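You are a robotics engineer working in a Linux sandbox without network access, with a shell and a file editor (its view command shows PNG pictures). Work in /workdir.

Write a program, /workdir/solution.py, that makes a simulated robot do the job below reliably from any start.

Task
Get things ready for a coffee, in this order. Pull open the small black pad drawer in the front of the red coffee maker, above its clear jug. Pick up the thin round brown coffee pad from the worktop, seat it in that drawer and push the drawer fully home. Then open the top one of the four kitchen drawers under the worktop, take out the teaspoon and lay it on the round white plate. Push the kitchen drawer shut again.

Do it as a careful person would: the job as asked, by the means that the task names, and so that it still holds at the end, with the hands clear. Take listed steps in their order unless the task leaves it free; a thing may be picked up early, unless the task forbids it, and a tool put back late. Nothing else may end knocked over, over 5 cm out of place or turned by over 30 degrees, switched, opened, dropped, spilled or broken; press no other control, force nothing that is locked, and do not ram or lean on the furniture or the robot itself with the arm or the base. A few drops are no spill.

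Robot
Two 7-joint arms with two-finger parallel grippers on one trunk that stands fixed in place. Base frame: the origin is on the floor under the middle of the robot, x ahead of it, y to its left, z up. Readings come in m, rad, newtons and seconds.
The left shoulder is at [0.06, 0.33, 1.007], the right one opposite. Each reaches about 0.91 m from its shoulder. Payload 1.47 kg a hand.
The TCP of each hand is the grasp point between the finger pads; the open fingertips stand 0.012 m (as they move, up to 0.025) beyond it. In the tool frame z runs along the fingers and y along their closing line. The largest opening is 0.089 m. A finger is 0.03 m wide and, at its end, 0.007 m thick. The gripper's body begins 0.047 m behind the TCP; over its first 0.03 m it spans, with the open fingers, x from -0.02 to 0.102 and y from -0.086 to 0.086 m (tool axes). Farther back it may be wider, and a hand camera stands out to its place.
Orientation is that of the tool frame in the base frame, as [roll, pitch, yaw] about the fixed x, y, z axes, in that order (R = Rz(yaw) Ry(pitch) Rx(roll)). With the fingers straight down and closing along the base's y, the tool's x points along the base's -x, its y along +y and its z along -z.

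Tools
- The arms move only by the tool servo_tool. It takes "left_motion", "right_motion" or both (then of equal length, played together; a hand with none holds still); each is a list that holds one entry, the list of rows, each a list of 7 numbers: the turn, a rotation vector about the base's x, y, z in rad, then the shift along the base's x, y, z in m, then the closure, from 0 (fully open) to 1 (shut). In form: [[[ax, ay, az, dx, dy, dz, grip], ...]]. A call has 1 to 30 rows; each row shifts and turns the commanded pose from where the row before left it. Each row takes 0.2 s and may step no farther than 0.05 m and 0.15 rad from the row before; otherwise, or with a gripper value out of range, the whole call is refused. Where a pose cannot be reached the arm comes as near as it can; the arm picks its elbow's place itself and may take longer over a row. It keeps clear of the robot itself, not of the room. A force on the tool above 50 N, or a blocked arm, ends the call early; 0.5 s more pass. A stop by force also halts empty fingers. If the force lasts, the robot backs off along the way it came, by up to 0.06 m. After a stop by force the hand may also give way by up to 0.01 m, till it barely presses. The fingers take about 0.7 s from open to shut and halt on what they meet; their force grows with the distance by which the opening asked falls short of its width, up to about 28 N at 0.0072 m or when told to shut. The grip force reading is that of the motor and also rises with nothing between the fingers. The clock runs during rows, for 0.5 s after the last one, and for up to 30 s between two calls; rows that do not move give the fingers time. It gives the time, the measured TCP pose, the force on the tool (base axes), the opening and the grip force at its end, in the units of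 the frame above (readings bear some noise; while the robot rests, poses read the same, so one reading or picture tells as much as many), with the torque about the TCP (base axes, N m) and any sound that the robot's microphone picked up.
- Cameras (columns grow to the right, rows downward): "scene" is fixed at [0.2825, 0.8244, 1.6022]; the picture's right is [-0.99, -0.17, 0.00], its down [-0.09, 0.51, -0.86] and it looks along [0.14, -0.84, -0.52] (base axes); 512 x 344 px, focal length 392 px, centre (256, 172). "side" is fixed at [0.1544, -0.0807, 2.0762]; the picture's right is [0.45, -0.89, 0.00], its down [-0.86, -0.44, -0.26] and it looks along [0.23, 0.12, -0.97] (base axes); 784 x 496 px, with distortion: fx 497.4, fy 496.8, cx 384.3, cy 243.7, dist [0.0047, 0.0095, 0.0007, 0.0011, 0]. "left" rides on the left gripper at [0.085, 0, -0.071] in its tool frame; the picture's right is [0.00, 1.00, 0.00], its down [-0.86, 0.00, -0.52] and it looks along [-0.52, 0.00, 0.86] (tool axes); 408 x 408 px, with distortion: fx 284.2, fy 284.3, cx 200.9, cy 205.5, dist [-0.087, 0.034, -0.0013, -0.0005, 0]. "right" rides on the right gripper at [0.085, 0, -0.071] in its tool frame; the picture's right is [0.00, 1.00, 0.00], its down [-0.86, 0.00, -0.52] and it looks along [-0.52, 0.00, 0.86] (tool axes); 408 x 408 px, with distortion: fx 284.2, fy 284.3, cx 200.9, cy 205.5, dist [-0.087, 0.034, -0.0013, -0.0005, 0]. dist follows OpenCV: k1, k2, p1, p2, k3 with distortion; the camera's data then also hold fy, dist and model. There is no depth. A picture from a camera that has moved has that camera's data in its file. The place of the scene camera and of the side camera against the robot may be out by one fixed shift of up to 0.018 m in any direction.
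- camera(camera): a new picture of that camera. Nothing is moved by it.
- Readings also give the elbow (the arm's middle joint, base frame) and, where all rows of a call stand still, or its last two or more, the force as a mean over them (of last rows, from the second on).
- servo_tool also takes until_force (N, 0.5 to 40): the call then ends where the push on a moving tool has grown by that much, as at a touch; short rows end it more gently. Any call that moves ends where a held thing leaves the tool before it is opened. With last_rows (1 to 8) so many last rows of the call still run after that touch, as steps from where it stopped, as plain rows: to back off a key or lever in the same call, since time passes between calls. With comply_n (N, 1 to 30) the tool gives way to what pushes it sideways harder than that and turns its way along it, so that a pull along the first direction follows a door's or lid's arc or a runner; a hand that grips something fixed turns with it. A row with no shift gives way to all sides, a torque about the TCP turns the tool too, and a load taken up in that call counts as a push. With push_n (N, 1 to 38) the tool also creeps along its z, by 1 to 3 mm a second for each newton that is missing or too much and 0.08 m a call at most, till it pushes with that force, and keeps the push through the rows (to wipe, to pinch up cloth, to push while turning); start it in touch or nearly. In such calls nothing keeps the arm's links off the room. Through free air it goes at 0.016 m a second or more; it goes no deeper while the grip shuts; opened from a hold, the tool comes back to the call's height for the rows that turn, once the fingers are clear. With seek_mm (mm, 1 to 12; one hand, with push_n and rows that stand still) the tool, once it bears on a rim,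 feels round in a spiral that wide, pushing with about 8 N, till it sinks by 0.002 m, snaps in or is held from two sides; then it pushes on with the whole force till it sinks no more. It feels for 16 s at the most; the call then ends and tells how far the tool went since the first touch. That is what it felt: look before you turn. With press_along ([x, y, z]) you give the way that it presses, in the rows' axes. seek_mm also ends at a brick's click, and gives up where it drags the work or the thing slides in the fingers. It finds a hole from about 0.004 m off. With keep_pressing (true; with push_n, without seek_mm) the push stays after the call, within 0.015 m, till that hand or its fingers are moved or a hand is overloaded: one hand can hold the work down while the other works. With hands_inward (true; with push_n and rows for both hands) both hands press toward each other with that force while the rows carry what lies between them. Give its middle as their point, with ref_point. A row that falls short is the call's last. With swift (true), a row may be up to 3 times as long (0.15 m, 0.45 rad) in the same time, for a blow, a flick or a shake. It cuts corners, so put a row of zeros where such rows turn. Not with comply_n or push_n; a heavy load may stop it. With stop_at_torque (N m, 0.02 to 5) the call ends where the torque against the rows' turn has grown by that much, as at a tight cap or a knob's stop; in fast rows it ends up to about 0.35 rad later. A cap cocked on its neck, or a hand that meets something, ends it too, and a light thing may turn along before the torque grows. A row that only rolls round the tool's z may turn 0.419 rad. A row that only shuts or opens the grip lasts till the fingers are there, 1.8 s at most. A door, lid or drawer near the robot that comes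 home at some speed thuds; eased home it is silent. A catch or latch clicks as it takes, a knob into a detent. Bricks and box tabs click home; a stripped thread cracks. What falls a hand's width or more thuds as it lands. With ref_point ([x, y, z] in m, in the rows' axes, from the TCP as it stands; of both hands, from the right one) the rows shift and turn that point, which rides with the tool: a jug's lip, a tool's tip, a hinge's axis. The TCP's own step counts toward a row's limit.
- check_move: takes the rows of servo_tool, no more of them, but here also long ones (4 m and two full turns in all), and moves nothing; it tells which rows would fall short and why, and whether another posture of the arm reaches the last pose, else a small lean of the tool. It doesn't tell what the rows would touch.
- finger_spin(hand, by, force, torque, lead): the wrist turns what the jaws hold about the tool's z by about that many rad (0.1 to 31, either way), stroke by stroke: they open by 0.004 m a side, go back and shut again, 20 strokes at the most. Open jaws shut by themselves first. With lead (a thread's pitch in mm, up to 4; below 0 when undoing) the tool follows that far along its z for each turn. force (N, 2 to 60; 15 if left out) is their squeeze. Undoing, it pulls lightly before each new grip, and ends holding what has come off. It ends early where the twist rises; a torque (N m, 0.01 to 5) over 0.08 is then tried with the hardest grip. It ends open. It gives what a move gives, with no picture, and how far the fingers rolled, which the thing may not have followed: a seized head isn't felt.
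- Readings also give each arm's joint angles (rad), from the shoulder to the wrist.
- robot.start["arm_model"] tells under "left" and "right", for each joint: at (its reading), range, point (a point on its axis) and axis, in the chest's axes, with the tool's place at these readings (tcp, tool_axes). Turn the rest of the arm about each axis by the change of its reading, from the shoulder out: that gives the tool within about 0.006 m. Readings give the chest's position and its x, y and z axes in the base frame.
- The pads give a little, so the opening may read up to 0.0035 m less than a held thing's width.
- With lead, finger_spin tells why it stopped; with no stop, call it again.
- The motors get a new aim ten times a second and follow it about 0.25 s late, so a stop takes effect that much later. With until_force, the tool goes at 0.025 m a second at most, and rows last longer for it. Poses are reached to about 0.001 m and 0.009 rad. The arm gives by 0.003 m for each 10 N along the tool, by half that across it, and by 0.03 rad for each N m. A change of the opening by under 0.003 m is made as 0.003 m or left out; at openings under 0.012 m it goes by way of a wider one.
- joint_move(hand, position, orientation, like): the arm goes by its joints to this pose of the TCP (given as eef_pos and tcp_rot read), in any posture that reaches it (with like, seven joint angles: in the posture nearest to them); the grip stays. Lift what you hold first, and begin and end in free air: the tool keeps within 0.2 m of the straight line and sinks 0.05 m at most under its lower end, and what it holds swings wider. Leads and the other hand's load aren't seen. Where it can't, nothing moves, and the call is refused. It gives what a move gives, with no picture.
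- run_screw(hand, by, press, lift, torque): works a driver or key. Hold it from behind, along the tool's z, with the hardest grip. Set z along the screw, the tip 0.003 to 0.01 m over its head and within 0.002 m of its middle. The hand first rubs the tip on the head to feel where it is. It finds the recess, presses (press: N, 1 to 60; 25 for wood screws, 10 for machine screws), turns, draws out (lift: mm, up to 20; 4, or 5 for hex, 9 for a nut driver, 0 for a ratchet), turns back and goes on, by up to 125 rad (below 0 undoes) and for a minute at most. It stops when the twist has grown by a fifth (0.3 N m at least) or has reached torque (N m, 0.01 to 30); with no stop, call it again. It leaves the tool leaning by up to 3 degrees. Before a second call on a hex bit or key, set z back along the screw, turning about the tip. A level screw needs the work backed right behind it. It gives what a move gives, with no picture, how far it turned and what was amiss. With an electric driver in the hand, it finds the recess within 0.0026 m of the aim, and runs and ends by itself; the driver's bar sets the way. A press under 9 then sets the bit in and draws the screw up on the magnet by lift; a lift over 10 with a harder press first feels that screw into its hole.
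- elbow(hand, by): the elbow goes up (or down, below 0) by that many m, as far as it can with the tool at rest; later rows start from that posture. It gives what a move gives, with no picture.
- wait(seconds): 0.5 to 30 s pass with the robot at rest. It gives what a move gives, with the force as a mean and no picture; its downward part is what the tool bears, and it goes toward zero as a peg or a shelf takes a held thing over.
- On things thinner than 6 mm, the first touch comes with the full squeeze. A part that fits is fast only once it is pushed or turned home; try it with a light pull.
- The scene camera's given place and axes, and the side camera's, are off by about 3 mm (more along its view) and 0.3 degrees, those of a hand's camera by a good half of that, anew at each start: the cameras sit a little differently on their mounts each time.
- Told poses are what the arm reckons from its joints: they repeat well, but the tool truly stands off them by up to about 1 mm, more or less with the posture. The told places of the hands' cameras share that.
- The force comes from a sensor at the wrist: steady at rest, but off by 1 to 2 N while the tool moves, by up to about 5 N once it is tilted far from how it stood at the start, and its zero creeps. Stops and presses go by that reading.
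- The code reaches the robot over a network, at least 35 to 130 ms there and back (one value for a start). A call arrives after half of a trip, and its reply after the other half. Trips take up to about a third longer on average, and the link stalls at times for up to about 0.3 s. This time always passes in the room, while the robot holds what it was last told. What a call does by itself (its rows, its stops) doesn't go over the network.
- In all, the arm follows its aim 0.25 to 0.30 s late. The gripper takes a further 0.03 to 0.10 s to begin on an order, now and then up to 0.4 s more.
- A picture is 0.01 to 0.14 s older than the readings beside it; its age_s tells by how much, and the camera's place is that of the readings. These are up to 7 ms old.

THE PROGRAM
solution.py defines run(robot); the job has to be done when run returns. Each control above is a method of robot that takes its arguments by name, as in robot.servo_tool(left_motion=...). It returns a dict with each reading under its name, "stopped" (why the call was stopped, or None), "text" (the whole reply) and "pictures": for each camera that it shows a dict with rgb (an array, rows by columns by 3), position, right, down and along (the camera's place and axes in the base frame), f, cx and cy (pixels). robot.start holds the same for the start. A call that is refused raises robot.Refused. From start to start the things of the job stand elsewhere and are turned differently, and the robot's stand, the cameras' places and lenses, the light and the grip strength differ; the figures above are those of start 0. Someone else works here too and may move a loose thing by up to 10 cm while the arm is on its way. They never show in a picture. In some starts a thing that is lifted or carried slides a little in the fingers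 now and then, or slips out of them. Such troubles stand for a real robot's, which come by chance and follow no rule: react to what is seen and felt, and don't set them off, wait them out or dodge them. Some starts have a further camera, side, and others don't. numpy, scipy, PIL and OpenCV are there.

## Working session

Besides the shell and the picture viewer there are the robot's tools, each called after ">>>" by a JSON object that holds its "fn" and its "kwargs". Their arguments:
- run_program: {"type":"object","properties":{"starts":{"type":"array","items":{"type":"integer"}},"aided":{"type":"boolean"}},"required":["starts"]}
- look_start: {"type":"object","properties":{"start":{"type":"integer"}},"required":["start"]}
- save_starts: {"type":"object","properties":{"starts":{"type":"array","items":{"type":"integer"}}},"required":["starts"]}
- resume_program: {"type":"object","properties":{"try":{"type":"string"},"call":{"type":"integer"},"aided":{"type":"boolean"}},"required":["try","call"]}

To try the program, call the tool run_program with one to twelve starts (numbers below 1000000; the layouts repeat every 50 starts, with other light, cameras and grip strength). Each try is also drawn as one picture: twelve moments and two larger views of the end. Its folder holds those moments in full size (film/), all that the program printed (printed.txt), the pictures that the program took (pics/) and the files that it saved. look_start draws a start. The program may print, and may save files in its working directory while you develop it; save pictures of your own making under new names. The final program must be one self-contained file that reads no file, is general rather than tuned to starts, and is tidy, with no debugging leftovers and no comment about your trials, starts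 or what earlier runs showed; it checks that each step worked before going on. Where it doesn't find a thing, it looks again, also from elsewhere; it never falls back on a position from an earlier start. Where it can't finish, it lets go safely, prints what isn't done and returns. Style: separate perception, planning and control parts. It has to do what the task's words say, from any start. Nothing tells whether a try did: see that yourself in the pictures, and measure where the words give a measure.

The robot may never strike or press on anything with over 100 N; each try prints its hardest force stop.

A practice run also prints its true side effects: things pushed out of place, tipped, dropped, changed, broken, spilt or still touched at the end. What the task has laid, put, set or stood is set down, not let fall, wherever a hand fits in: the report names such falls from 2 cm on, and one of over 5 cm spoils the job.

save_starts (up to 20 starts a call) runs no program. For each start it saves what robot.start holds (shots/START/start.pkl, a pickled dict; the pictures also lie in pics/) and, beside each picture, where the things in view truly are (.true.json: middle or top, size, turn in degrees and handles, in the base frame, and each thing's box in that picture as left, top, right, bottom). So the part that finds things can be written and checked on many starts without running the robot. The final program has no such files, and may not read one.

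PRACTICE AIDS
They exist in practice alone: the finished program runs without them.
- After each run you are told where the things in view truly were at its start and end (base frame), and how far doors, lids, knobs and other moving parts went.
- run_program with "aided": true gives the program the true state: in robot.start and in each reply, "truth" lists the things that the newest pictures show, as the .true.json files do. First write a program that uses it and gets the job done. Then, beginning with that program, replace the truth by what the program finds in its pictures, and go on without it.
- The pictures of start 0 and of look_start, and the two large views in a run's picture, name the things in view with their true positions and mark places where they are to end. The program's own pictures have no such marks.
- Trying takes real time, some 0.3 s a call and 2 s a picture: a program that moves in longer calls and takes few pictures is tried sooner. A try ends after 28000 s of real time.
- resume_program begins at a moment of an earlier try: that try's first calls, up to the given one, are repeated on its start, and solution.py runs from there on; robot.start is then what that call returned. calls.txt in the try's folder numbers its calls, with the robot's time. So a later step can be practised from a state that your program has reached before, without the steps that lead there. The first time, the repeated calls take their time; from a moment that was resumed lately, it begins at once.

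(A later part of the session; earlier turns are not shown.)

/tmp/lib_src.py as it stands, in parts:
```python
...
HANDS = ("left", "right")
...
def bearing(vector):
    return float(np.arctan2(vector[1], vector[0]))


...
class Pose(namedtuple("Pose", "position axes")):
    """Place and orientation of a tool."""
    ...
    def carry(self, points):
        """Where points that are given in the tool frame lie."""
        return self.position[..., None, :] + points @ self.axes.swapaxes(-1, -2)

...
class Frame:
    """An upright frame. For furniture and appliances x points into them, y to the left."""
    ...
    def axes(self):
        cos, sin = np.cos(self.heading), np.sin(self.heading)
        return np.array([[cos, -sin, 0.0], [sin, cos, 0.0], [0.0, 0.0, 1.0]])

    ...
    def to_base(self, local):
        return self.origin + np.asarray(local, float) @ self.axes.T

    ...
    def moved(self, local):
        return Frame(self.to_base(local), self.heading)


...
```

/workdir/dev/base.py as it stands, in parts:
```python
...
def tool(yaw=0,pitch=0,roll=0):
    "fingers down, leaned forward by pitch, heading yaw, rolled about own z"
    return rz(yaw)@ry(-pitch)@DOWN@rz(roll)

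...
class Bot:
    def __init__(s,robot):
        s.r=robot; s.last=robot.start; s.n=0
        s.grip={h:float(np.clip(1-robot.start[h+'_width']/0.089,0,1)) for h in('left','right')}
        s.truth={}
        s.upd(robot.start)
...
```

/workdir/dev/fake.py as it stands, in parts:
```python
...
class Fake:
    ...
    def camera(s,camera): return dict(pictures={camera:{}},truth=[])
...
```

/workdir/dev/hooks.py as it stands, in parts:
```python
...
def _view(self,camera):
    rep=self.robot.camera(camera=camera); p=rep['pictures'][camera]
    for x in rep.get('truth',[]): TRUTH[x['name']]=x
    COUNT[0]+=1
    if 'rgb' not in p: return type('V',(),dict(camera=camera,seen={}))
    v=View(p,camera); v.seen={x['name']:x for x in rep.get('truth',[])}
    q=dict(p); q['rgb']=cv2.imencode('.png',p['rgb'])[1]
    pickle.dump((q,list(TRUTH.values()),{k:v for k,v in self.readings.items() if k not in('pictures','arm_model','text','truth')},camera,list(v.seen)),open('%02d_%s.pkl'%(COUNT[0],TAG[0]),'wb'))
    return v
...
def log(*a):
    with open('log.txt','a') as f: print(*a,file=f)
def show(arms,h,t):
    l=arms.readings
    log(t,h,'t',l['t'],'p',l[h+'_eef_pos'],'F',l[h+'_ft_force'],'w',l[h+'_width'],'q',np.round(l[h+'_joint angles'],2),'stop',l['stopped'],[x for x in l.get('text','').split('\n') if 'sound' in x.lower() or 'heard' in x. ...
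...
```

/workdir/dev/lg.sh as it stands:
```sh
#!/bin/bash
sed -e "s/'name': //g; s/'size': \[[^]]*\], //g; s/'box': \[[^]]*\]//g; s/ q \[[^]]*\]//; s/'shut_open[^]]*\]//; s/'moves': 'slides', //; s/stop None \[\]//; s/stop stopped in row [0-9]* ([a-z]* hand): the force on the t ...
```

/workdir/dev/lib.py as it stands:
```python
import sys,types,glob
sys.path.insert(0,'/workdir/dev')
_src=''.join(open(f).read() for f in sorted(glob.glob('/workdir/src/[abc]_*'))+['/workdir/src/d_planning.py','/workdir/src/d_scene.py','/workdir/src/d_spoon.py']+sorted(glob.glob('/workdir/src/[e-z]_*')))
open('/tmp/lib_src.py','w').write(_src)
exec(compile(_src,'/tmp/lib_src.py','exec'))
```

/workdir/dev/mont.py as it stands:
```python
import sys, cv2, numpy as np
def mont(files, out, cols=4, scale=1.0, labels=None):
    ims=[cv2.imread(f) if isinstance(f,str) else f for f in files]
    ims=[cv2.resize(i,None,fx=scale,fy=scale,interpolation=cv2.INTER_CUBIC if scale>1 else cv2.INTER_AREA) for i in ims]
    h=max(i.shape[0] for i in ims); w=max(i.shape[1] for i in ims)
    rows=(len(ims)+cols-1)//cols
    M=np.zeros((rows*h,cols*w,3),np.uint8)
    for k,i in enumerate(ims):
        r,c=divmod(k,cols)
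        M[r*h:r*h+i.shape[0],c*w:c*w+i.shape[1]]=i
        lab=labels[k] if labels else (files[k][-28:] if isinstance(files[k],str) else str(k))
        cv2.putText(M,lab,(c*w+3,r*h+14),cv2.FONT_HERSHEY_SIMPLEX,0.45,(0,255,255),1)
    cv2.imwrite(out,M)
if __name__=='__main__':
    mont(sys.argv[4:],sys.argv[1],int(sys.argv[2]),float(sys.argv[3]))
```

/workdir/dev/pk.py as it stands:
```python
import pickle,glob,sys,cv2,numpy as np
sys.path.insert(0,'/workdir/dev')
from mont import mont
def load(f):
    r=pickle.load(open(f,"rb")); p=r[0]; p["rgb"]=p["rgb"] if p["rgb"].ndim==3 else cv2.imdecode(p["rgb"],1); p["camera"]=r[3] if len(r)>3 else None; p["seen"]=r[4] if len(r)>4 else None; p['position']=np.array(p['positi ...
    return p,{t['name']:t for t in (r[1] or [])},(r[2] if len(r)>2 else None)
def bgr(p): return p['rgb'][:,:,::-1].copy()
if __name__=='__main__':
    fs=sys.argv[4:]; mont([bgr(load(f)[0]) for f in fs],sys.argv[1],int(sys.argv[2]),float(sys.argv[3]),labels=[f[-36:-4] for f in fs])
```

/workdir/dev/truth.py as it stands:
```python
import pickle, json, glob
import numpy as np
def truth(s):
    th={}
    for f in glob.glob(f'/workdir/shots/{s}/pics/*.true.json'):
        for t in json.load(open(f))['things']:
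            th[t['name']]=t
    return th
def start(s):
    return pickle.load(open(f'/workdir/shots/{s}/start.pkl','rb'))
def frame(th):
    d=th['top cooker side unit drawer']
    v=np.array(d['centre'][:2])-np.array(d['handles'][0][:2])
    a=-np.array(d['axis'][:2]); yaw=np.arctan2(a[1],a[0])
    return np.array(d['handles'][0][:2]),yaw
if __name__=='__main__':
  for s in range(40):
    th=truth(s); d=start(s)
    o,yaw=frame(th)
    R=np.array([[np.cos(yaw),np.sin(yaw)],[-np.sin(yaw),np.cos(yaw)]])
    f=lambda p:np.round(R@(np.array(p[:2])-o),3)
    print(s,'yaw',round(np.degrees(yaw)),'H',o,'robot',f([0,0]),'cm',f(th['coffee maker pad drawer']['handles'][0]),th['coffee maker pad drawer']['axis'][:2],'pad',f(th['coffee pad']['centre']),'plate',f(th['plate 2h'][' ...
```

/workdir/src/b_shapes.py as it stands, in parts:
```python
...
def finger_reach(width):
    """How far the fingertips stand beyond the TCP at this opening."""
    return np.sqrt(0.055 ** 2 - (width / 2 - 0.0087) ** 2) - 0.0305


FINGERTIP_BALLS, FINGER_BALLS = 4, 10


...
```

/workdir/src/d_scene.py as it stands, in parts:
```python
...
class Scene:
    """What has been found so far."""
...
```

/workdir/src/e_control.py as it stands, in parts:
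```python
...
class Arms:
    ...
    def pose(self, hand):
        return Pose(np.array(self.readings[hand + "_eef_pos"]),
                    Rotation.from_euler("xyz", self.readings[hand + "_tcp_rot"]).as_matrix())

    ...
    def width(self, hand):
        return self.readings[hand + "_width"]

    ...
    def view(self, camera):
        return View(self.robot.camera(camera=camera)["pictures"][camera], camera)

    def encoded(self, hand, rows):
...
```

View /workdir/view/m1.png

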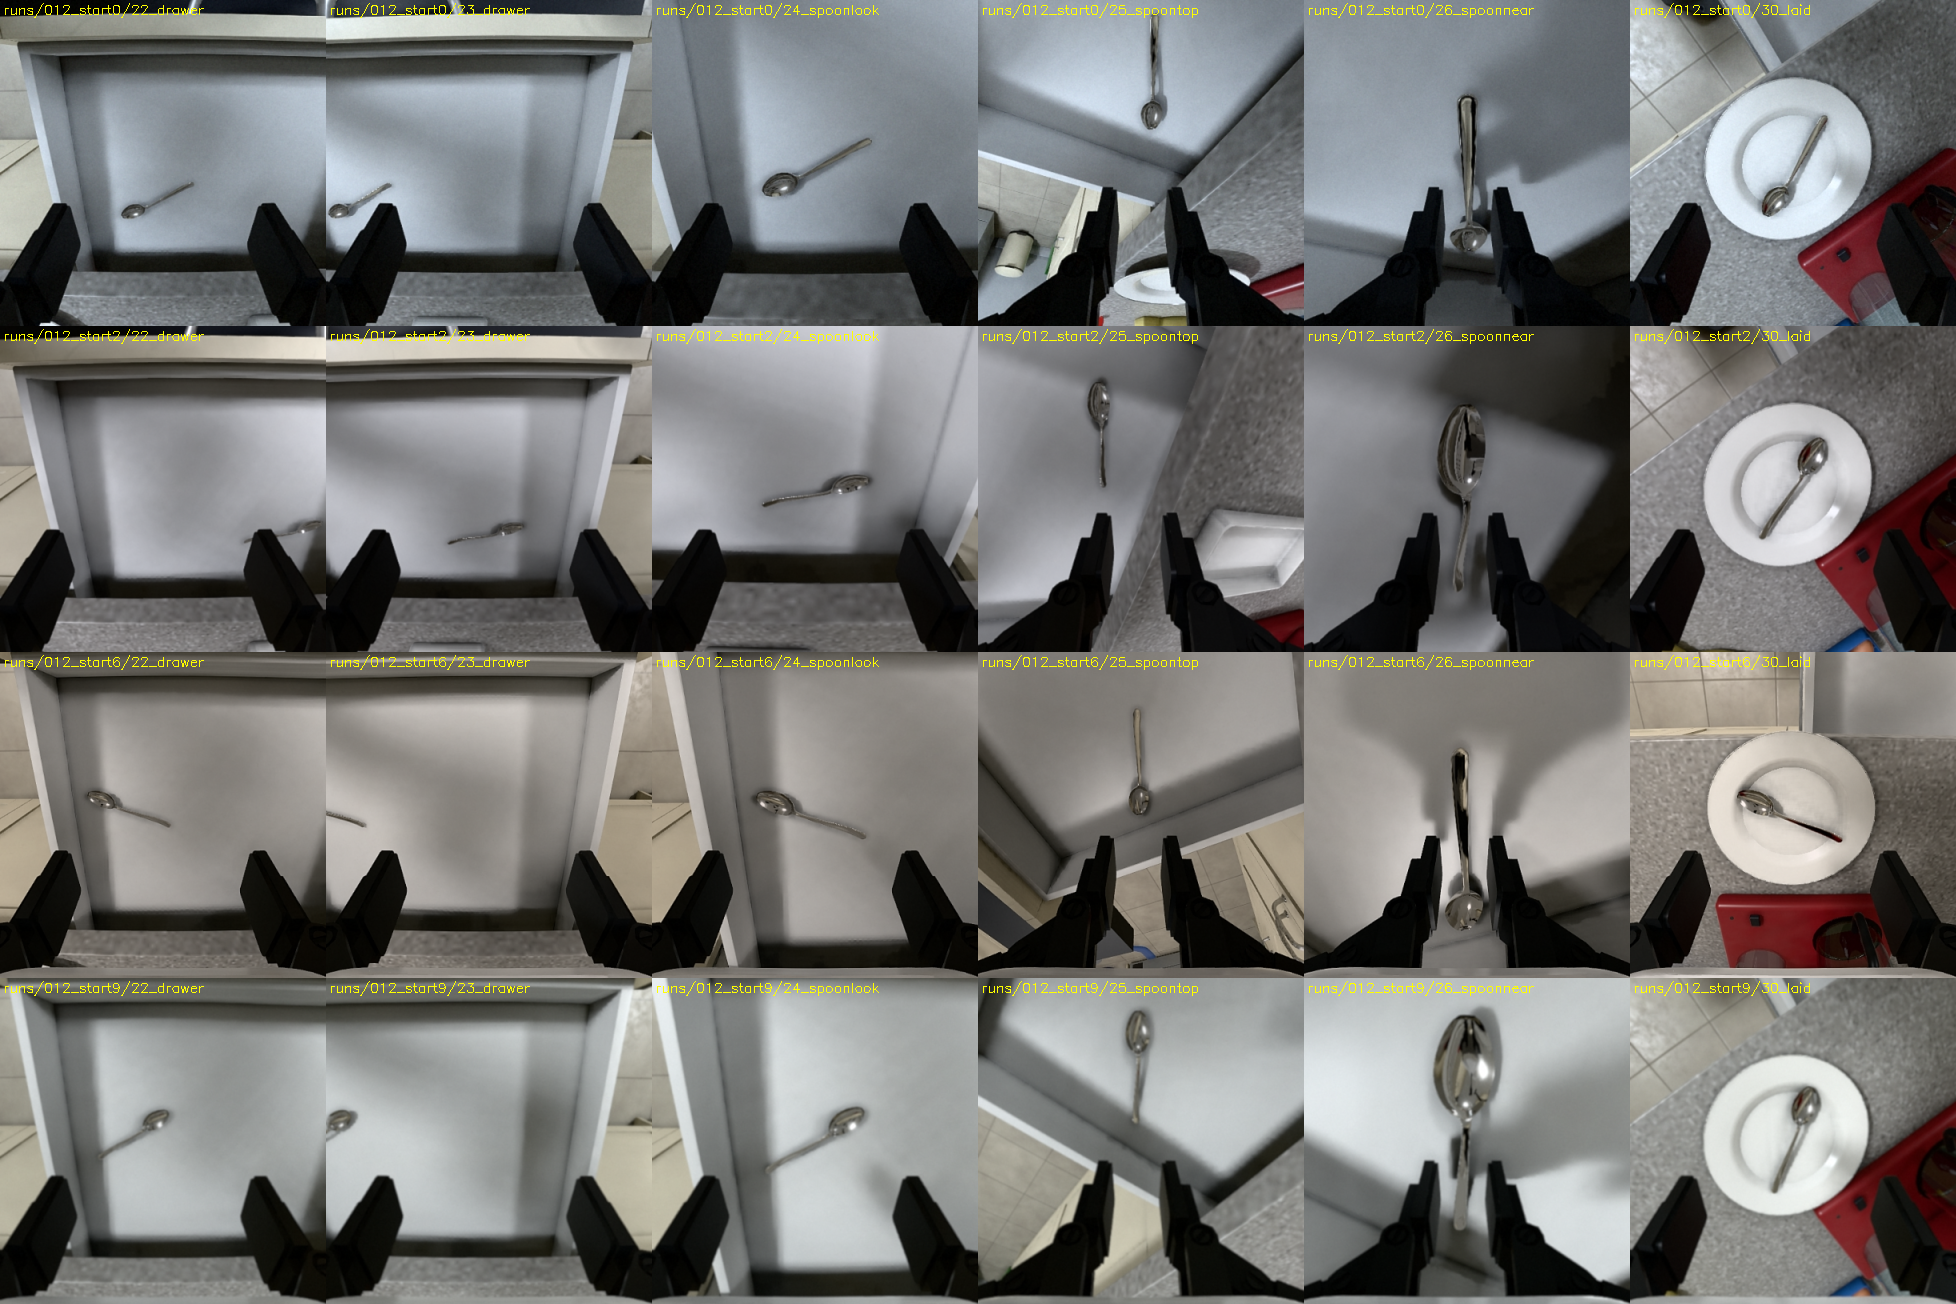

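>>> {"fn": "run_program", "kwargs": {"starts": [22,10,11,12,13,15,16,17], "aided": true}}

```text
start 22: the program ran to its end; ended at 418 s after 270 calls; force stops 0; side effects: none; picture: runs/015_start22/film.png
truly, at the start (base frame, m): coffee maker pad drawer middle [0.714, -0.1, 1.09], slid to -0.0 (shut 0.0, open 0.115); coffee pad middle [0.53, 0.027, 0.915], turned 170.0 degrees; coffee basket top [0.725, -0.1, 1.083], turned -90.0 degrees; top cooker side unit drawer middle [0.675, 0.093, 0.778], slid to 0.0 (shut 0.0, open 0.475); plate 2h top [0.512, -0.17, 0.915], turned -179.0 degrees; plate middle [0.512, -0.17, 0.921], turned -179.0 degrees; coffee pad dish middle [0.55, 0.15, 0.922], turned -90.0 degrees
truly, at the end (base frame, m): coffee maker pad drawer middle [0.715, -0.098, 1.09], slid to 0.0 (shut 0.0, open 0.115); top cooker side unit drawer middle [0.675, 0.093, 0.778], slid to 0.0 (shut 0.0, open 0.475); plate 2h top [0.512, -0.17, 0.915], turned -179.0 degrees
truly, parts that move: coffee maker pad drawer slides from 0 (shut) to 115 (open) mm: -0 at the start, -0 to 111.9 on the way, 0 at the end; top cooker side unit drawer slides from 0 (shut) to 475 (open) mm: 0 at the start, 0 to 299.5 on the way, 0 at the end; coffee maker switch turns from -10 (shut) to 10 (open) degrees: -10 at the start, -10 to -10 on the way, -10 at the end; coffee maker socket switch turns from -10 (shut) to 10 (open) degrees: 10 at the start, 10 to 10 on the way, 10 at the end; toaster browning dial turns from 0 (shut) to 250 (open) degrees: 100 at the start, 100 to 100 on the way, 100 at the end; toaster cancel button slides from 0 (shut) to 2 (open) mm: -0 at the start, -0 to -0 on the way, -0 at the end; toaster lever slides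 from 0 (shut) to 76 (open) mm: -0 at the start, -0 to -0 on the way, -0 at the end; second cooker side unit drawer slides from 0 (shut) to 475 (open) mm: 0 at the start, 0 to 0 on the way, 0 at the end
SPOON shut [ 0.322 -0.063] yaw 59 out 0.3 x now 0.023
pinch left -0.028 [ 40. -20.   0. -20.] cpu 21
lost 0.0 None
pinch left -0.028 [ 40. -20.   0. -20.] cpu 24
lost 0.0 None
pinch left -0.028 [ 40. -20.   0. -20.] cpu 26
lost 0.0 None
drag left -0.054 [  0. -90.] cpu 30
True spoon [-0.104 -0.079 -0.029] yaw 61 tilt 5
pinch left -0.012 [0. 0. 0. 0.] cpu 36
lost 0.0 stopped in row 10 (left hand): the held thing left the tool; the commanded pose is now the measured one

start 10: the program ran to its end; ended at 330 s after 222 calls; force stops 0; side effects: none; picture: runs/015_start10/film.png
truly, at the start (base frame, m): coffee maker pad drawer middle [0.764, -0.1, 1.09], slid to -0.0 (shut 0.0, open 0.115); coffee pad middle [0.533, 0.021, 0.915], turned -9.0 degrees; coffee basket top [0.775, -0.1, 1.083], turned -90.0 degrees; top cooker side unit drawer middle [0.725, 0.093, 0.778], slid to 0.0 (shut 0.0, open 0.475); plate 2h top [0.6, -0.27, 0.915], turned 0.0 degrees
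truly, at the end (base frame, m): coffee maker pad drawer middle [0.763, -0.1, 1.09], slid to 0.0 (shut 0.0, open 0.115); top cooker side unit drawer middle [0.725, 0.093, 0.778], slid to 0.0 (shut 0.0, open 0.475); teaspoon middle [0.6, -0.263, 0.927], turned 11.0 degrees; plate 2h top [0.6, -0.27, 0.915], turned 0.0 degrees
truly, parts that move: coffee maker pad drawer slides from 0 (shut) to 115 (open) mm: -0 at the start, -0 to 114.1 on the way, 0 at the end; top cooker side unit drawer slides from 0 (shut) to 475 (open) mm: 0 at the start, 0 to 350 on the way, 0 at the end; coffee maker switch turns from -10 (shut) to 10 (open) degrees: -10 at the start, -10 to -10 on the way, -10 at the end; coffee maker socket switch turns from -10 (shut) to 10 (open) degrees: 10 at the start, 10 to 10 on the way, 10 at the end; toaster browning dial turns from 0 (shut) to 250 (open) degrees: 100 at the start, 100 to 100 on the way, 100 at the end; toaster cancel button slides from 0 (shut) to 2 (open) mm: -0 at the start, -0 to -0 on the way, -0 at the end; toaster lever slides from 0 (shut) to 76 (open) mm: -0 at the start, -0 to -0 on the way, -0 at the end; second cooker side unit drawer slides from 0 (shut) to 475 (open) mm: 0 at the start, 0 to 0 on the way, 0 at the end
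SPOON shut [0.324 0.059] yaw 75 out 0.35 x now -0.025
pinch right -0.012 [ 40. -20. 180.   0.] cpu 22
lost 0.0 None
pinch left -0.012 [ 40. -10.   0. -20.] cpu 29
laid

start 11: the program ran to its end; ended at 380 s after 246 calls; force stops 0; side effects: none; picture: runs/015_start11/film.png
truly, at the start (base frame, m): coffee maker pad drawer middle [0.714, -0.05, 1.09], slid to -0.0 (shut 0.0, open 0.115); coffee pad middle [0.567, 0.05, 0.915], turned -119.0 degrees; coffee basket top [0.725, -0.05, 1.083], turned -90.0 degrees; top cooker side unit drawer middle [0.675, 0.143, 0.778], slid to 0.0 (shut 0.0, open 0.475); plate 2h top [0.55, -0.22, 0.915], turned 0.0 degrees; coffee pad dish middle [0.55, 0.2, 0.922], turned -90.0 degrees; plate middle [0.55, -0.22, 0.921], turned 0.0 degrees
truly, at the end (base frame, m): coffee maker pad drawer middle [0.714, -0.05, 1.09], slid to 0.0 (shut 0.0, open 0.115); top cooker side unit drawer middle [0.675, 0.143, 0.778], slid to -0.0 (shut 0.0, open 0.475); teaspoon middle [0.55, -0.219, 0.927], turned 106.0 degrees; plate 2h top [0.55, -0.22, 0.915], turned 0.0 degrees
truly, parts that move: coffee maker pad drawer slides from 0 (shut) to 115 (open) mm: -0 at the start, -0 to 113.7 on the way, 0 at the end; top cooker side unit drawer slides from 0 (shut) to 475 (open) mm: 0 at the start, 0 to 300.2 on the way, -0 at the end; coffee maker switch turns from -10 (shut) to 10 (open) degrees: -10 at the start, -10 to -10 on the way, -10 at the end; toaster browning dial turns from 0 (shut) to 250 (open) degrees: 100 at the start, 100 to 100 on the way, 100 at the end; toaster lever slides from 0 (shut) to 76 (open) mm: -0 at the start, -0 to -0 on the way, -0 at the end; coffee maker socket switch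 turns from -10 (shut) to 10 (open) degrees: 10 at the start, 10 to 10 on the way, 10 at the end; second cooker side unit drawer slides from 0 (shut) to 475 (open) mm: 0 at the start, 0 to 0 on the way, 0 at the end; egg boiler switch turns from -10 (shut) to 10 (open) degrees: -10 at the start, -10 to -10 on the way, -10 at the end
SPOON shut [ 0.371 -0.171] yaw 125 out 0.3 x now 0.071
drag right 0.047 [  0. -60.] cpu 27
True spoon [-0.104 -0.117 -0.029] yaw 105 tilt 5
pinch right -0.012 [  0.   0. 180.   0.] cpu 33
laid

start 12: the program ran to its end; ended at 289 s after 203 calls; force stops 0; side effects: none; picture: runs/015_start12/film.png
truly, at the start (base frame, m): coffee maker pad drawer middle [0.764, -0.05, 1.09], slid to -0.0 (shut 0.0, open 0.115); coffee pad middle [0.577, 0.082, 0.915], turned 28.0 degrees; coffee basket top [0.775, -0.05, 1.083], turned -90.0 degrees; top cooker side unit drawer middle [0.725, 0.143, 0.778], slid to 0.0 (shut 0.0, open 0.475); plate 2h top [0.567, -0.293, 0.915], turned -175.0 degrees
truly, at the end (base frame, m): coffee maker pad drawer middle [0.764, -0.051, 1.09], slid to 0.0 (shut 0.0, open 0.115); top cooker side unit drawer middle [0.725, 0.143, 0.778], slid to 0.0 (shut 0.0, open 0.475); teaspoon middle [0.567, -0.292, 0.926], turned 73.0 degrees; plate 2h top [0.567, -0.293, 0.915], turned -174.0 degrees
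truly, parts that move: coffee maker pad drawer slides from 0 (shut) to 115 (open) mm: -0 at the start, -0 to 112.2 on the way, 0 at the end; top cooker side unit drawer slides from 0 (shut) to 475 (open) mm: 0 at the start, 0 to 349.4 on the way, 0 at the end; coffee maker switch turns from -10 (shut) to 10 (open) degrees: -10 at the start, -10 to -10 on the way, -10 at the end; toaster browning dial turns from 0 (shut) to 250 (open) degrees: 100 at the start, 100 to 100 on the way, 100 at the end; toaster cancel button slides from 0 (shut) to 2 (open) mm: -0 at the start, -0 to -0 on the way, -0 at the end; toaster lever slides from 0 (shut) to 76 (open) mm: -0 at the start, -0 to -0 on the way, -0 at the end; coffee maker socket switch turns from -10 (shut) to 10 (open) degrees: 10 at the start, 10 to 10 on the way, 10 at the end; second cooker side unit drawer slides from 0 (shut) to 475 (open) mm: 0 at the start, 0 to 0 on the way, 0 at the end
SPOON shut [0.191 0.149] yaw 74 out 0.35 x now -0.158
pinch right -0.012 [  0.   0. 180.   0.] cpu 23
laid

start 13: the program ran to its end; ended at 286 s after 211 calls; force stops 0; side effects: none; picture: runs/015_start13/film.png
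truly, at the start (base frame, m): coffee maker pad drawer middle [0.814, -0.05, 1.09], slid to -0.0 (shut 0.0, open 0.115); coffee pad middle [0.623, 0.066, 0.915], turned -124.0 degrees; coffee basket top [0.825, -0.05, 1.083], turned -90.0 degrees; top cooker side unit drawer middle [0.775, 0.143, 0.778], slid to 0.0 (shut 0.0, open 0.475); plate 2h top [0.65, -0.22, 0.915], turned 0.0 degrees
truly, at the end (base frame, m): coffee maker pad drawer middle [0.813, -0.05, 1.09], slid to 0.0 (shut 0.0, open 0.115); coffee pad middle [0.824, -0.048, 1.089], turned -123.0 degrees; top cooker side unit drawer middle [0.775, 0.143, 0.778], slid to 0.0 (shut 0.0, open 0.475); teaspoon middle [0.649, -0.221, 0.926], turned 158.0 degrees; plate 2h top [0.649, -0.22, 0.915], turned 0.0 degrees
truly, parts that move: coffee maker pad drawer slides from 0 (shut) to 115 (open) mm: -0 at the start, -0 to 112 on the way, 0 at the end; top cooker side unit drawer slides from 0 (shut) to 475 (open) mm: 0 at the start, 0 to 400.9 on the way, 0 at the end; coffee maker switch turns from -10 (shut) to 10 (open) degrees: -10 at the start, -10 to -10 on the way, -10 at the end; toaster browning dial turns from 0 (shut) to 250 (open) degrees: 100 at the start, 100 to 100 on the way, 100 at the end; coffee maker socket switch turns from -10 (shut) to 10 (open) degrees: 10 at the start, 10 to 10 on the way, 10 at the end; toaster lever slides from 0 (shut) to 76 (open) mm: -0 at the start, -0 to -0 on the way, -0 at the end; second cooker side unit drawer slides from 0 (shut) to 475 (open) mm: 0 at the start, 0 to 0 on the way, 0 at the end; egg boiler switch turns from -10 (shut) to 10 (open) degrees: -10 at the start, -10 to -10 on the way, -10 at the end
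SPOON shut [ 0.26  -0.073] yaw 159 out 0.4 x now -0.14
pinch right -0.012 [  0.   0. 180.   0.] cpu 21
laid

start 15: the program ran to its end; ended at 308 s after 219 calls; force stops 0; side effects: none; picture: runs/015_start15/film.png
truly, at the start (base frame, m): coffee maker pad drawer middle [0.764, -0.05, 1.09], slid to -0.0 (shut 0.0, open 0.115); coffee pad middle [0.636, 0.067, 0.915], turned 118.0 degrees; coffee basket top [0.775, -0.05, 1.083], turned -90.0 degrees; top cooker side unit drawer middle [0.725, 0.143, 0.778], slid to 0.0 (shut 0.0, open 0.475); plate 2h top [0.573, -0.208, 0.915], turned 99.0 degrees
truly, at the end (base frame, m): coffee maker pad drawer middle [0.764, -0.05, 1.09], slid to 0.0 (shut 0.0, open 0.115); top cooker side unit drawer middle [0.725, 0.143, 0.778], slid to 0.0 (shut 0.0, open 0.475); teaspoon middle [0.574, -0.208, 0.927], turned -28.0 degrees; plate 2h top [0.573, -0.208, 0.915], turned 99.0 degrees
truly, parts that move: coffee maker pad drawer slides from 0 (shut) to 115 (open) mm: -0 at the start, -0 to 111.9 on the way, 0 at the end; top cooker side unit drawer slides from 0 (shut) to 475 (open) mm: 0 at the start, 0 to 349.2 on the way, 0 at the end; coffee maker switch turns from -10 (shut) to 10 (open) degrees: -10 at the start, -10 to -10 on the way, -10 at the end; toaster browning dial turns from 0 (shut) to 250 (open) degrees: 100 at the start, 100 to 100 on the way, 100 at the end; toaster cancel button slides from 0 (shut) to 2 (open) mm: -0 at the start, -0 to -0 on the way, -0 at the end; toaster lever slides from 0 (shut) to 76 (open) mm: -0 at the start, -0 to -0 on the way, -0 at the end; coffee maker socket switch turns from -10 (shut) to 10 (open) degrees: 10 at the start, 10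 to 10 on the way, 10 at the end; second cooker side unit drawer slides from 0 (shut) to 475 (open) mm: 0 at the start, 0 to 0 on the way, 0 at the end
SPOON shut [0.153 0.078] yaw -27 out 0.35 x now -0.196
pinch right -0.012 [  0.   0. 180.   0.] cpu 29
laid

start 16: the program ran to its end; ended at 501 s after 283 calls; force stops 0; side effects: none; picture: runs/015_start16/film.png
truly, at the start (base frame, m): coffee maker pad drawer middle [0.764, -0.05, 1.09], slid to -0.0 (shut 0.0, open 0.115); coffee pad middle [0.519, 0.085, 0.915], turned 168.0 degrees; coffee basket top [0.775, -0.05, 1.083], turned -90.0 degrees; top cooker side unit drawer middle [0.725, 0.143, 0.778], slid to 0.0 (shut 0.0, open 0.475); plate 2h top [0.6, -0.22, 0.915], turned 0.0 degrees
truly, at the end (base frame, m): coffee maker pad drawer middle [0.764, -0.05, 1.09], slid to 0.0 (shut 0.0, open 0.115); top cooker side unit drawer middle [0.725, 0.143, 0.778], slid to 0.0 (shut 0.0, open 0.475); plate 2h top [0.6, -0.22, 0.915], turned 0.0 degrees
truly, parts that move: coffee maker pad drawer slides from 0 (shut) to 115 (open) mm: -0 at the start, -0 to 113.3 on the way, 0 at the end; top cooker side unit drawer slides from 0 (shut) to 475 (open) mm: 0 at the start, 0 to 358 on the way, 0 at the end; coffee maker switch turns from -10 (shut) to 10 (open) degrees: -10 at the start, -10 to -10 on the way, -10 at the end; toaster browning dial turns from 0 (shut) to 250 (open) degrees: 100 at the start, 100 to 100 on the way, 100 at the end; toaster lever slides from 0 (shut) to 76 (open) mm: -0 at the start, -0 to -0 on the way, -0 at the end; coffee maker socket switch turns from -10 (shut) to 10 (open) degrees: 10 at the start, 10 to 10 on the way, 10 at the end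; second cooker side unit drawer slides from 0 (shut) to 475 (open) mm: 0 at the start, 0 to 0 on the way, 0 at the end; egg boiler switch turns from -10 (shut) to 10 (open) degrees: -10 at the start, -10 to -10 on the way, -10 at the end
SPOON shut [0.397 0.07 ] yaw -28 out 0.35 x now 0.046
pinch right -0.028 [40. 20.  0. 20.] cpu 25
lost 0.0 None
drag right -0.054 [  0. 180.] cpu 31
True spoon [ 0.053  0.072 -0.029] yaw -36 tilt 0
drag right -0.054 [  0. 180.] cpu 34
True spoon [ 0.039  0.052 -0.029] yaw -33 tilt 13
pinch right -0.028 [40. 20.  0. 20.] cpu 38
lost 0.0 None
drag right -0.054 [  0. 180.] cpu 45
True spoon [ 0.035  0.054 -0.029] yaw -43 tilt 13

start 17: the program ran to its end; ended at 279 s after 209 calls; force stops 0; side effects: none; picture: runs/015_start17/film.png
truly, at the start (base frame, m): coffee maker pad drawer middle [0.764, -0.05, 1.09], slid to -0.0 (shut 0.0, open 0.115); coffee pad middle [0.628, 0.072, 0.915], turned 122.0 degrees; coffee basket top [0.775, -0.05, 1.083], turned -90.0 degrees; top cooker side unit drawer middle [0.725, 0.143, 0.778], slid to -0.0 (shut 0.0, open 0.475); plate 2h top [0.6, -0.22, 0.915], turned 0.0 degrees
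truly, at the end (base frame, m): coffee maker pad drawer middle [0.764, -0.05, 1.09], slid to 0.0 (shut 0.0, open 0.115); top cooker side unit drawer middle [0.725, 0.143, 0.778], slid to 0.0 (shut 0.0, open 0.475); teaspoon middle [0.602, -0.22, 0.927], turned -17.0 degrees; plate 2h top [0.6, -0.22, 0.915], turned 0.0 degrees
truly, parts that move: coffee maker pad drawer slides from 0 (shut) to 115 (open) mm: -0 at the start, -0 to 111 on the way, 0 at the end; top cooker side unit drawer slides from 0 (shut) to 475 (open) mm: -0 at the start, -0 to 349 on the way, 0 at the end; coffee maker switch turns from -10 (shut) to 10 (open) degrees: -10 at the start, -10 to -10 on the way, -10 at the end; toaster browning dial turns from 0 (shut) to 250 (open) degrees: 100 at the start, 100 to 100 on the way, 100 at the end; toaster cancel button slides from 0 (shut) to 2 (open) mm: -0 at the start, -0 to -0 on the way, -0 at the end; toaster lever slides from 0 (shut) to 76 (open) mm: -0 at the start, -0 to -0 on the way, -0 at the end; coffee maker socket switch turns from -10 (shut) to 10 (open) degrees: 10 at the start, 10 to 10 on the way, 10 at the end; second cooker side unit drawer slides from 0 (shut) to 475 (open) mm: 0 at the start, 0 to 0 on the way, 0 at the end
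SPOON shut [ 0.274 -0.138] yaw 23 out 0.35 x now -0.075
pinch right -0.012 [15.  0.  0.  0.] cpu 28
laid
```

```bash
cd /workdir; for s in 22 16 11; do echo == $s; sed -n '/^room/,$p' runs/015_start$s/log.txt | W=130 dev/lg.sh | grep -v "PLAN\|slid\|push\|home" | tail -n +3 | head -44; done; python3 dev/pk.py view/m1.png 6 0.7 $(ls runs/015_start16/*_{drawer,spoonlook,spoonnear,dragtop,dragnear,dragged}.pkl | sort | head -12) $(ls runs/015_start22/*_{spoonnear,spoonheld,dragnear}.pkl | sort | sed -n '1,2p;7,9p')
```

```text
== 22
spoon [ 0.023 -0.063 -0.029] yaw 59 tilt 0
in left t 195.4 p [0.4128, -0.0009, 0.8075] F [-0.6, 0.2, -0.1] w 0.0256 
touch left t 198.4 p [0.4238, 0.0031, 0.7929] F [-0.4, 0.6, 0.6] w 0.0256 FELT
aim [0.42727284 0.00432471 0.79062568]
grip left t 199.6 p [0.4237, 0.003, 0.7928] F [-0.4, 0.1, 0.3] w 0.0 
lift left t 210.9 p [0.3275, -0.0005, 0.9832] F [-0.3, 0.3, -0.1] w 0.0 
spoon [ 0.024 -0.063 -0.029] yaw 59 tilt 0
in left t 238.8 p [0.4137, 0.0005, 0.8067] F [-0.4, 0.1, -0.1] w 0.0256 
touch left t 241.9 p [0.4258, 0.0034, 0.793] F [-0.7, 0.2, 0.3] w 0.0256 FELT
aim [0.42827284 0.00432471 0.79062568]
grip left t 242.8 p [0.4257, 0.0034, 0.7929] F [-0.6, -0.1, 0.1] w 0.0 
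lift left t 254.4 p [0.3237, 0.0001, 0.9819] F [-0.3, 0.4, -0.1] w 0.0 
spoon [ 0.025 -0.064 -0.029] yaw 60 tilt 3
in left t 283.2 p [0.4154, -0.0023, 0.8065] F [-0.8, -0.1, 0.0] w 0.0256 
touch left t 286.3 p [0.4286, 0.0022, 0.7933] F [-0.4, -0.1, 0.1] w 0.0256 FELT
aim [0.42972455 0.00291453 0.79062568]
grip left t 287.2 p [0.4286, 0.0023, 0.7932] F [-0.4, 0.1, 0.1] w 0.0 
lift left t 298.8 p [0.3243, -0.0026, 0.9825] F [-0.6, 0.0, 0.0] w 0.0 
spoon [ 0.029 -0.066 -0.029] yaw 63 tilt 18
in left t 324.3 p [0.4054, -0.0213, 0.7978] F [-0.8, 0.1, 0.2] w 0.0 
touch left t 327.2 p [0.4158, -0.021, 0.7831] F [-0.3, 0.6, 1.6] w 0.0 FELT
off -0.0012942792090837258
dragged left t 336.2 p [0.2934, -0.0343, 0.7862] F [0.5, 0.2, 4.4] w 0.0 
spoon [-0.104 -0.079 -0.029] yaw 61 tilt 5
in left t 366.7 p [0.3185, 0.0034, 0.7986] F [0.1, -0.1, 0.0] w 0.0256 
touch left t 369.3 p [0.3184, 0.0034, 0.7848] F [0.3, 0.0, 0.2] w 0.0256 FELT
aim [0.31818228 0.00350456 0.78333165]
grip left t 370.4 p [0.3183, 0.0034, 0.7849] F [0.4, 0.1, 0.0] w 0.0077 
lift left t 372.7 p [0.3183, 0.0036, 0.8287] F [-0.1, 0.2, -0.5] w 0.0 stop stopped in row 10 (left hand): the held thing left the
grip left t 384.3 p [0.1782, -0.0274, 0.8733] F [0.5, 0.1, 0.0] w 0.0179 
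grip left t 399.1 p [0.2796, 0.0908, 0.797] F [-0.2, 0.1, -0.4] w 0.0112 
aim [0.42504023 0.09042885 0.79679307]
cpu 39.432277352
== 16
spoon [ 0.046  0.07  -0.029] yaw -28 tilt 0
in right t 236.7 p [0.4761, 0.219, 0.808] F [0.4, -0.8, -0.2] w 0.0257 
touch right t 240.1 p [0.4892, 0.2228, 0.7938] F [0.1, -0.6, 0.6] w 0.0257 FELT
aim [0.4904381  0.22278762 0.79062568]
grip right t 241.1 p [0.4881, 0.2217, 0.7928] F [0.0, -0.6, 0.2] w 0.0 
lift right t 253.0 p [0.3546, 0.2193, 0.983] F [0.0, -0.3, 0.0] w 0.0 
spoon [ 0.046  0.071 -0.029] yaw -31 tilt 18
in right t 280.3 p [0.436, 0.242, 0.803] F [-0.1, -0.5, 0.1] w 0.0 
touch right t 284.0 p [0.454, 0.2417, 0.7864] F [0.0, -0.1, 0.4] w 0.0 FELT
off -0.0011711645007560162
dragged right t 298.6 p [0.3236, 0.0856, 0.7906] F [0.1, -0.5, -0.1] w 0.0 
spoon [ 0.053  0.072 -0.029] yaw -36 tilt 0
in right t 324.2 p [0.4469, 0.2459, 0.8014] F [-0.2, -0.4, 0.1] w 0.0 
touch right t 327.8 p [0.4652, 0.2462, 0.7877] F [0.3, -0.9, 2.4] w 0.0 FELT
off 0.00012883549924395173
dragged right t 342.5 p [0.325, 0.0911, 0.7893] F [0.4, -0.4, 0.2] w 0.0 
spoon [ 0.039  0.052 -0.029] yaw -33 tilt 13
in right t 377.2 p [0.4698, 0.205, 0.8076] F [-0.1, -0.4, -0.1] w 0.0257 
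touch right t 380.5 p [0.4832, 0.2075, 0.7937] F [0.0, -0.6, 1.1] w 0.0257 FELT
aim [0.48441886 0.20767549 0.79062568]
grip right t 381.6 p [0.4823, 0.2078, 0.7926] F [0.2, -0.4, 0.1] w 0.0 
lift right t 393.4 p [0.3584, 0.2055, 0.9826] F [0.0, -0.6, 0.3] w 0.0 
spoon [ 0.039  0.053 -0.029] yaw -37 tilt 18
in right t 426.7 p [0.4382, 0.2285, 0.8043] F [-0.2, -0.6, 0.5] w 0.0 
touch right t 430.5 p [0.456, 0.2282, 0.7862] F [0.3, -0.5, 0.7] w 0.0 FELT
off -0.002025865487206035
dragged right t 443.1 p [0.327, 0.0945, 0.7886] F [1.9, 1.3, 4.7] w 0.0 
grip right t 459.7 p [0.1781, 0.0826, 0.8738] F [1.3, -0.2, 1.5] w 0.018 
grip right t 479.1 p [0.3292, 0.1426, 0.7981] F [-0.2, -1.4, 2.8] w 0.0112 
aim [0.4741363  0.143      0.79703528]
cpu 49.819545231
== 11
spoon [ 0.071 -0.171 -0.029] yaw 125 tilt 5
in right t 248.3 p [0.4345, 0.0208, 0.8027] F [0.1, 0.7, -0.6] w 0.0 
touch right t 251.8 p [0.4514, 0.0203, 0.7857] F [0.1, 0.9, 0.0] w 0.0 FELT
off -0.0012332677866766168
dragged right t 262.9 p [0.311, 0.0884, 0.7897] F [1.3, -0.5, 4.6] w 0.0 
spoon [-0.104 -0.117 -0.029] yaw 105 tilt 5
in right t 293.0 p [0.327, 0.0136, 0.7995] F [0.6, 0.1, -0.3] w 0.0259 
touch right t 295.9 p [0.3275, 0.0148, 0.7846] F [0.4, 0.2, 0.0] w 0.0259 FELT
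aim [0.32710583 0.01440889 0.78333165]
grip right t 296.9 p [0.3275, 0.0147, 0.7846] F [0.5, 0.1, -0.1] w 0.0077 
lift right t 306.0 p [0.3268, 0.0141, 0.9765] F [0.4, -0.1, -0.5] w 0.0077 
over right t 309.7 p [0.553, -0.2323, 0.9751] F [0.8, -0.1, -0.7] w 0.0077 
{'teaspoon', 'centre': [0.55, -0.221, 0.956], 'yaw': 105.0, 'tilt': 4, 'foot_top_z': [0.947, 0.965], 'handles': [[0.555, -0.239, 0
laid right t 313.5 p [0.553, -0.2303, 0.9456] F [0.1, 0.2, -0.2] w 0.0077 FELT
aim [ 0.55310583 -0.23159111  0.93933165]
{'teaspoon', 'centre': [0.55, -0.219, 0.927], 'yaw': 106.0, 'tilt': 4, 'foot_top_z': [0.917, 0.937], 'handles': [[0.555, -0.237, 0
grip right t 331.5 p [0.1779, 0.0823, 0.8737] F [0.1, 0.0, 0.5] w 0.018 
grip right t 350.5 p [0.2794, 0.1429, 0.7971] F [-0.7, 1.9, -2.2] w 0.0113 
aim [0.42437477 0.143      0.79769047]
cpu 38.105373415
```

View /workdir/view/m1.png

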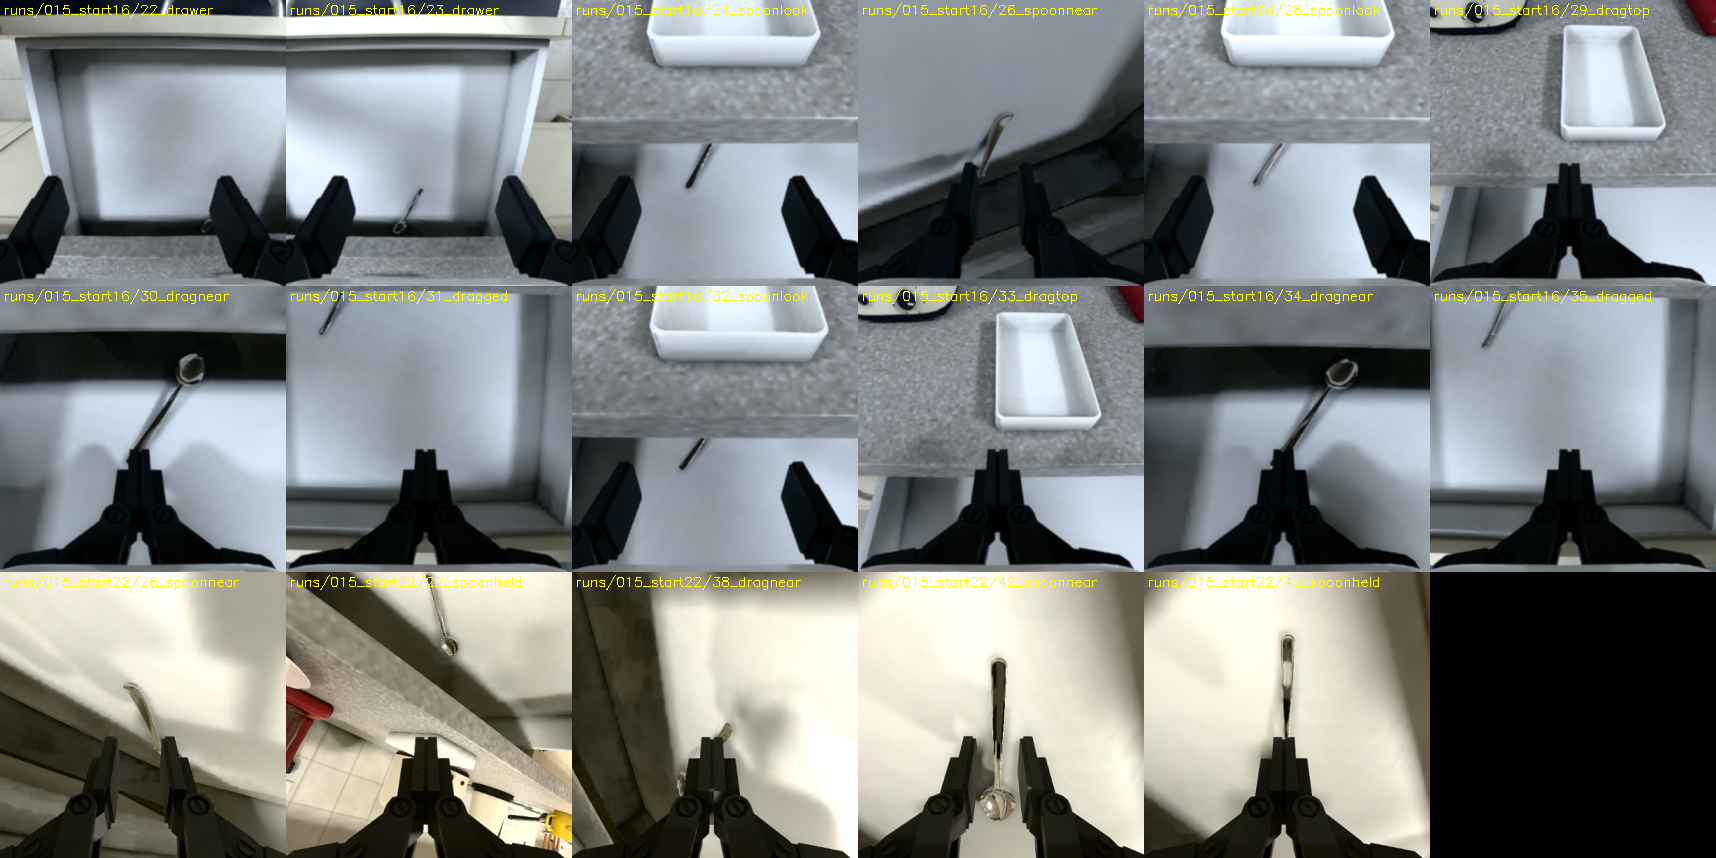

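```bash
cd /workdir; cat > src/c_perception.py <<'EOF'
# ======================================================================================
# Perception: finding things in pictures
# ======================================================================================

class View:
    """A picture with the geometry of its camera. A hand's camera has part of it hidden by that hand."""

    def __init__(self, picture, tool=None, width=None):
        self.colour = np.log(picture["rgb"].astype(np.float32) + 6)
        self.eye = np.array(picture["position"], float)
        self.axes = np.array([picture["right"], picture["down"], picture["along"]], float)
        self.focal = np.array([picture["f"], picture.get("fy", picture["f"])], float)
        self.centre = np.array([picture["cx"], picture["cy"]], float)
        self.distortion = np.array(picture.get("dist", np.zeros(5)), float)
        self.open = np.zeros(self.colour.shape[:2], np.uint8)
        self.open[2:-2, 2:-2] = 1
        if tool is not None:
            for part in hand_in_view(width):
                self.paint(self.open, tool.carry(part), 0)

    def project(self, points):
        local = (points - self.eye) @ self.axes.T
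        x, y = np.moveaxis(local[..., :2] / np.maximum(local[..., 2:], 1e-3), -1, 0)
        k1, k2, p1, p2, k3 = self.distortion
        square = np.minimum(x * x + y * y, 2.0)
        scale = 1 + square * (k1 + square * (k2 + square * k3)) + 2 * np.clip(p1 * y + p2 * x, -0.1, 0.1)
        return np.stack([x * scale + p2 * square, y * scale + p1 * square], -1) * self.focal + self.centre

    def on_level(self, pixels, height):
        """The points at that height which the pixels show."""
        matrix = np.array([[self.focal[0], 0, self.centre[0]], [0, self.focal[1], self.centre[1]], [0, 0, 1]])
        flat = cv2.undistortPoints(np.reshape(pixels, (-1, 1, 2)).astype(float), matrix, self.distortion)[:, 0]
        rays = np.column_stack([flat, np.ones(len(flat))]) @ self.axes
        return self.eye + rays * (height - self.eye[2]) / np.minimum(rays[:, 2:], -1e-3)

    def paint(self, mask, points, value):
        """Fill what the convex body with these corners covers."""
        corners = np.round(16 * np.clip(self.project(points), -20000, 20000)).astype(np.int32)
        cv2.fillConvexPoly(mask, cv2.convexHull(corners), value, shift=4)

    def read(self, image, points):
        """An image's values where the points appear, and whether they are in sight."""
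        pixels = np.clip(self.project(points), -9, 9999).astype(np.float32).reshape(-1, points.shape[-2], 2)
        values = cv2.remap(image.astype(np.float32, copy=False), pixels, None, cv2.INTER_LINEAR, borderMode=cv2.BORDER_REPLICATE)
        seen = cv2.remap(self.open, pixels, None, cv2.INTER_NEAREST) > 0
        return values.reshape(points.shape[:-1] + image.shape[2:]), seen.reshape(points.shape[:-1])

    @property
    def brightness(self):
        return self.colour.mean(axis=2)

    @property
    def warmth(self):
        return self.colour[..., 0] - self.colour[..., 2]

    @property
    def redness(self):
        return self.colour[..., 0] - self.colour[..., 1]


def grid(frame, xs, ys):
    """Points of a frame's level plane; rows go along x, columns along y."""
    return frame.to_base(np.stack(np.meshgrid(xs, ys, [0.0], indexing="ij"), -1)[:, :, 0])


def blur(image, spread):
    return cv2.GaussianBlur(np.asarray(image, np.float32), (0, 0), spread)
EOF
python3 - <<'EOF'
s=open('/workdir/src/b_shapes.py').read()
s=s.replace('''FINGERTIP_BALLS, FINGER_BALLS = 4, 10
''','''def hand_in_view(width):
    """Corners, in the tool frame, of the convex parts of a hand that its own camera sees."""
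    tip, half = finger_reach(width), width / 2
    fingers = [list(product((-0.018, 0.018), (half - 0.001, half + 0.009), (tip + 0.002, tip - 0.045))),
               list(product((-0.018, 0.018), (half + 0.003, half + 0.018), (tip - 0.014, tip - 0.05))),
               [*product((-0.015, 0.015), (half + 0.002, half + 0.024), (tip - 0.032, tip - 0.05)),
                *product((-0.015, 0.015), (0.003, 0.058 + 0.4 * width), (-0.038 - 0.2 * width, -0.062))]]
    body = list(product((-0.02, 0.033), (-0.06, 0.06), (-0.046, -0.06)))
    return [np.multiply(part, (1, side, 1)) for part in fingers for side in (1, -1)] + [np.array(body)]


FINGERTIP_BALLS, FINGER_BALLS = 4, 10
''')
open('/workdir/src/b_shapes.py','w').write(s)
s=open('/workdir/src/e_control.py').read()
s=s.replace('''        return View(self.robot.camera(camera=camera)["pictures"][camera], camera)
''','''        return self.seen(camera, self.robot.camera(camera=camera)["pictures"][camera])

    def seen(self, camera, picture):
        return View(picture, self.pose(camera), self.width(camera)) if camera in HANDS else View(picture)
''')
open('/workdir/src/e_control.py','w').write(s)
s=open('/workdir/dev/hooks.py').read()
s=s.replace("v=View(p,camera); v.seen={x['name']:x for x in rep.get('truth',[])}","v=self.seen(camera,p); v.truth={x['name']:x for x in rep.get('truth',[])}").replace("list(v.seen)","list(v.truth)").replace("seen={}","truth={}")
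open('/workdir/dev/hooks.py','w').write(s)
EOF
cat > dev/data.py <<'EOF'
import sys,glob,time; sys.path.insert(0,'/workdir/dev')
from lib import *
import truth as TR, pk
from mont import mont
def mkview(p,rd,cam):
    if cam in HANDS: v=View(p,Pose(np.array(rd[cam+'_eef_pos']),Rotation.from_euler('xyz',rd[cam+'_tcp_rot']).as_matrix()),rd[cam+'_width'])
    else: v=View(p)
    v.rgb=p['rgb']; v.cam=cam; v.rd=rd; return v
def startviews(n):
    st=TR.start(n); return {c:mkview(p,st,c) for c,p in st['pictures'].items()}
def loadv(f):
    p,T,rd=pk.load(f); v=mkview(p,rd,p['camera']); v.T=T; v.f=f; v.saw=p['seen']; v.n=int(f.split('start')[1].split('/')[0]); return v
def files(tag,runs='0[01][0-9]'):
    return sorted(f for f in glob.glob(f'/workdir/runs/{runs}_start*/*_{tag}.pkl') if int(f.split('runs/')[1][:3])>=9)
def truescene(n,T=None):
    T=T or TR.truth(n); d=TR.truth(n)['top cooker side unit drawer']; yaw=bearing(-np.array(d['axis'])); H=Frame(np.array(d['handles'][0]),yaw)
    b=T['coffee maker pad drawer']; my=bearing(-np.array(b['axis']))
    sc=Scene(H.moved((0.002,0,0.114)),Frame(np.array(b['handles'][0]),my).moved((0.073+b['now'],0,-0.185)),H)
    sc.basket_out=b['now']; sc.drawer_out=T['top cooker side unit drawer']['now']; return sc
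def bgr(v): return v.rgb[:,:,::-1].copy()
def dots(im,v,pts,col=(0,255,0)):
    for u in v.project(np.asarray(pts,float).reshape(-1,3)):
        if abs(u).max()<2000: cv2.circle(im,(int(round(u[0])),int(round(u[1]))),0,col,-1)
    return im
def grey(a,lo,hi): return cv2.cvtColor(np.clip((a-lo)/(hi-lo)*255,0,255).astype(np.uint8),cv2.COLOR_GRAY2BGR)
EOF
cat > /tmp/t.py <<'EOF'
from data import *
ims=[]
for tag in ('survey','tab','handlenear','spoonnear','dragnear'):
    v=loadv(files(tag)[-1]); im=np.clip(bgr(v)*1.5+20,0,255).astype(np.uint8); e=cv2.morphologyEx(v.open,cv2.MORPH_GRADIENT,np.ones((2,2)))>0; im[e]=(0,255,0); ims.append(im)
for n in (0,1,3,20,27):
    V=startviews(n); ims+=[bgr(V['left']),bgr(V['right'])]
mont(ims,'/workdir/view/m1.png',5,0.85)
EOF
cd dev; cp /tmp/t.py t.py; python3 t.py
```

```text
(no output)
```

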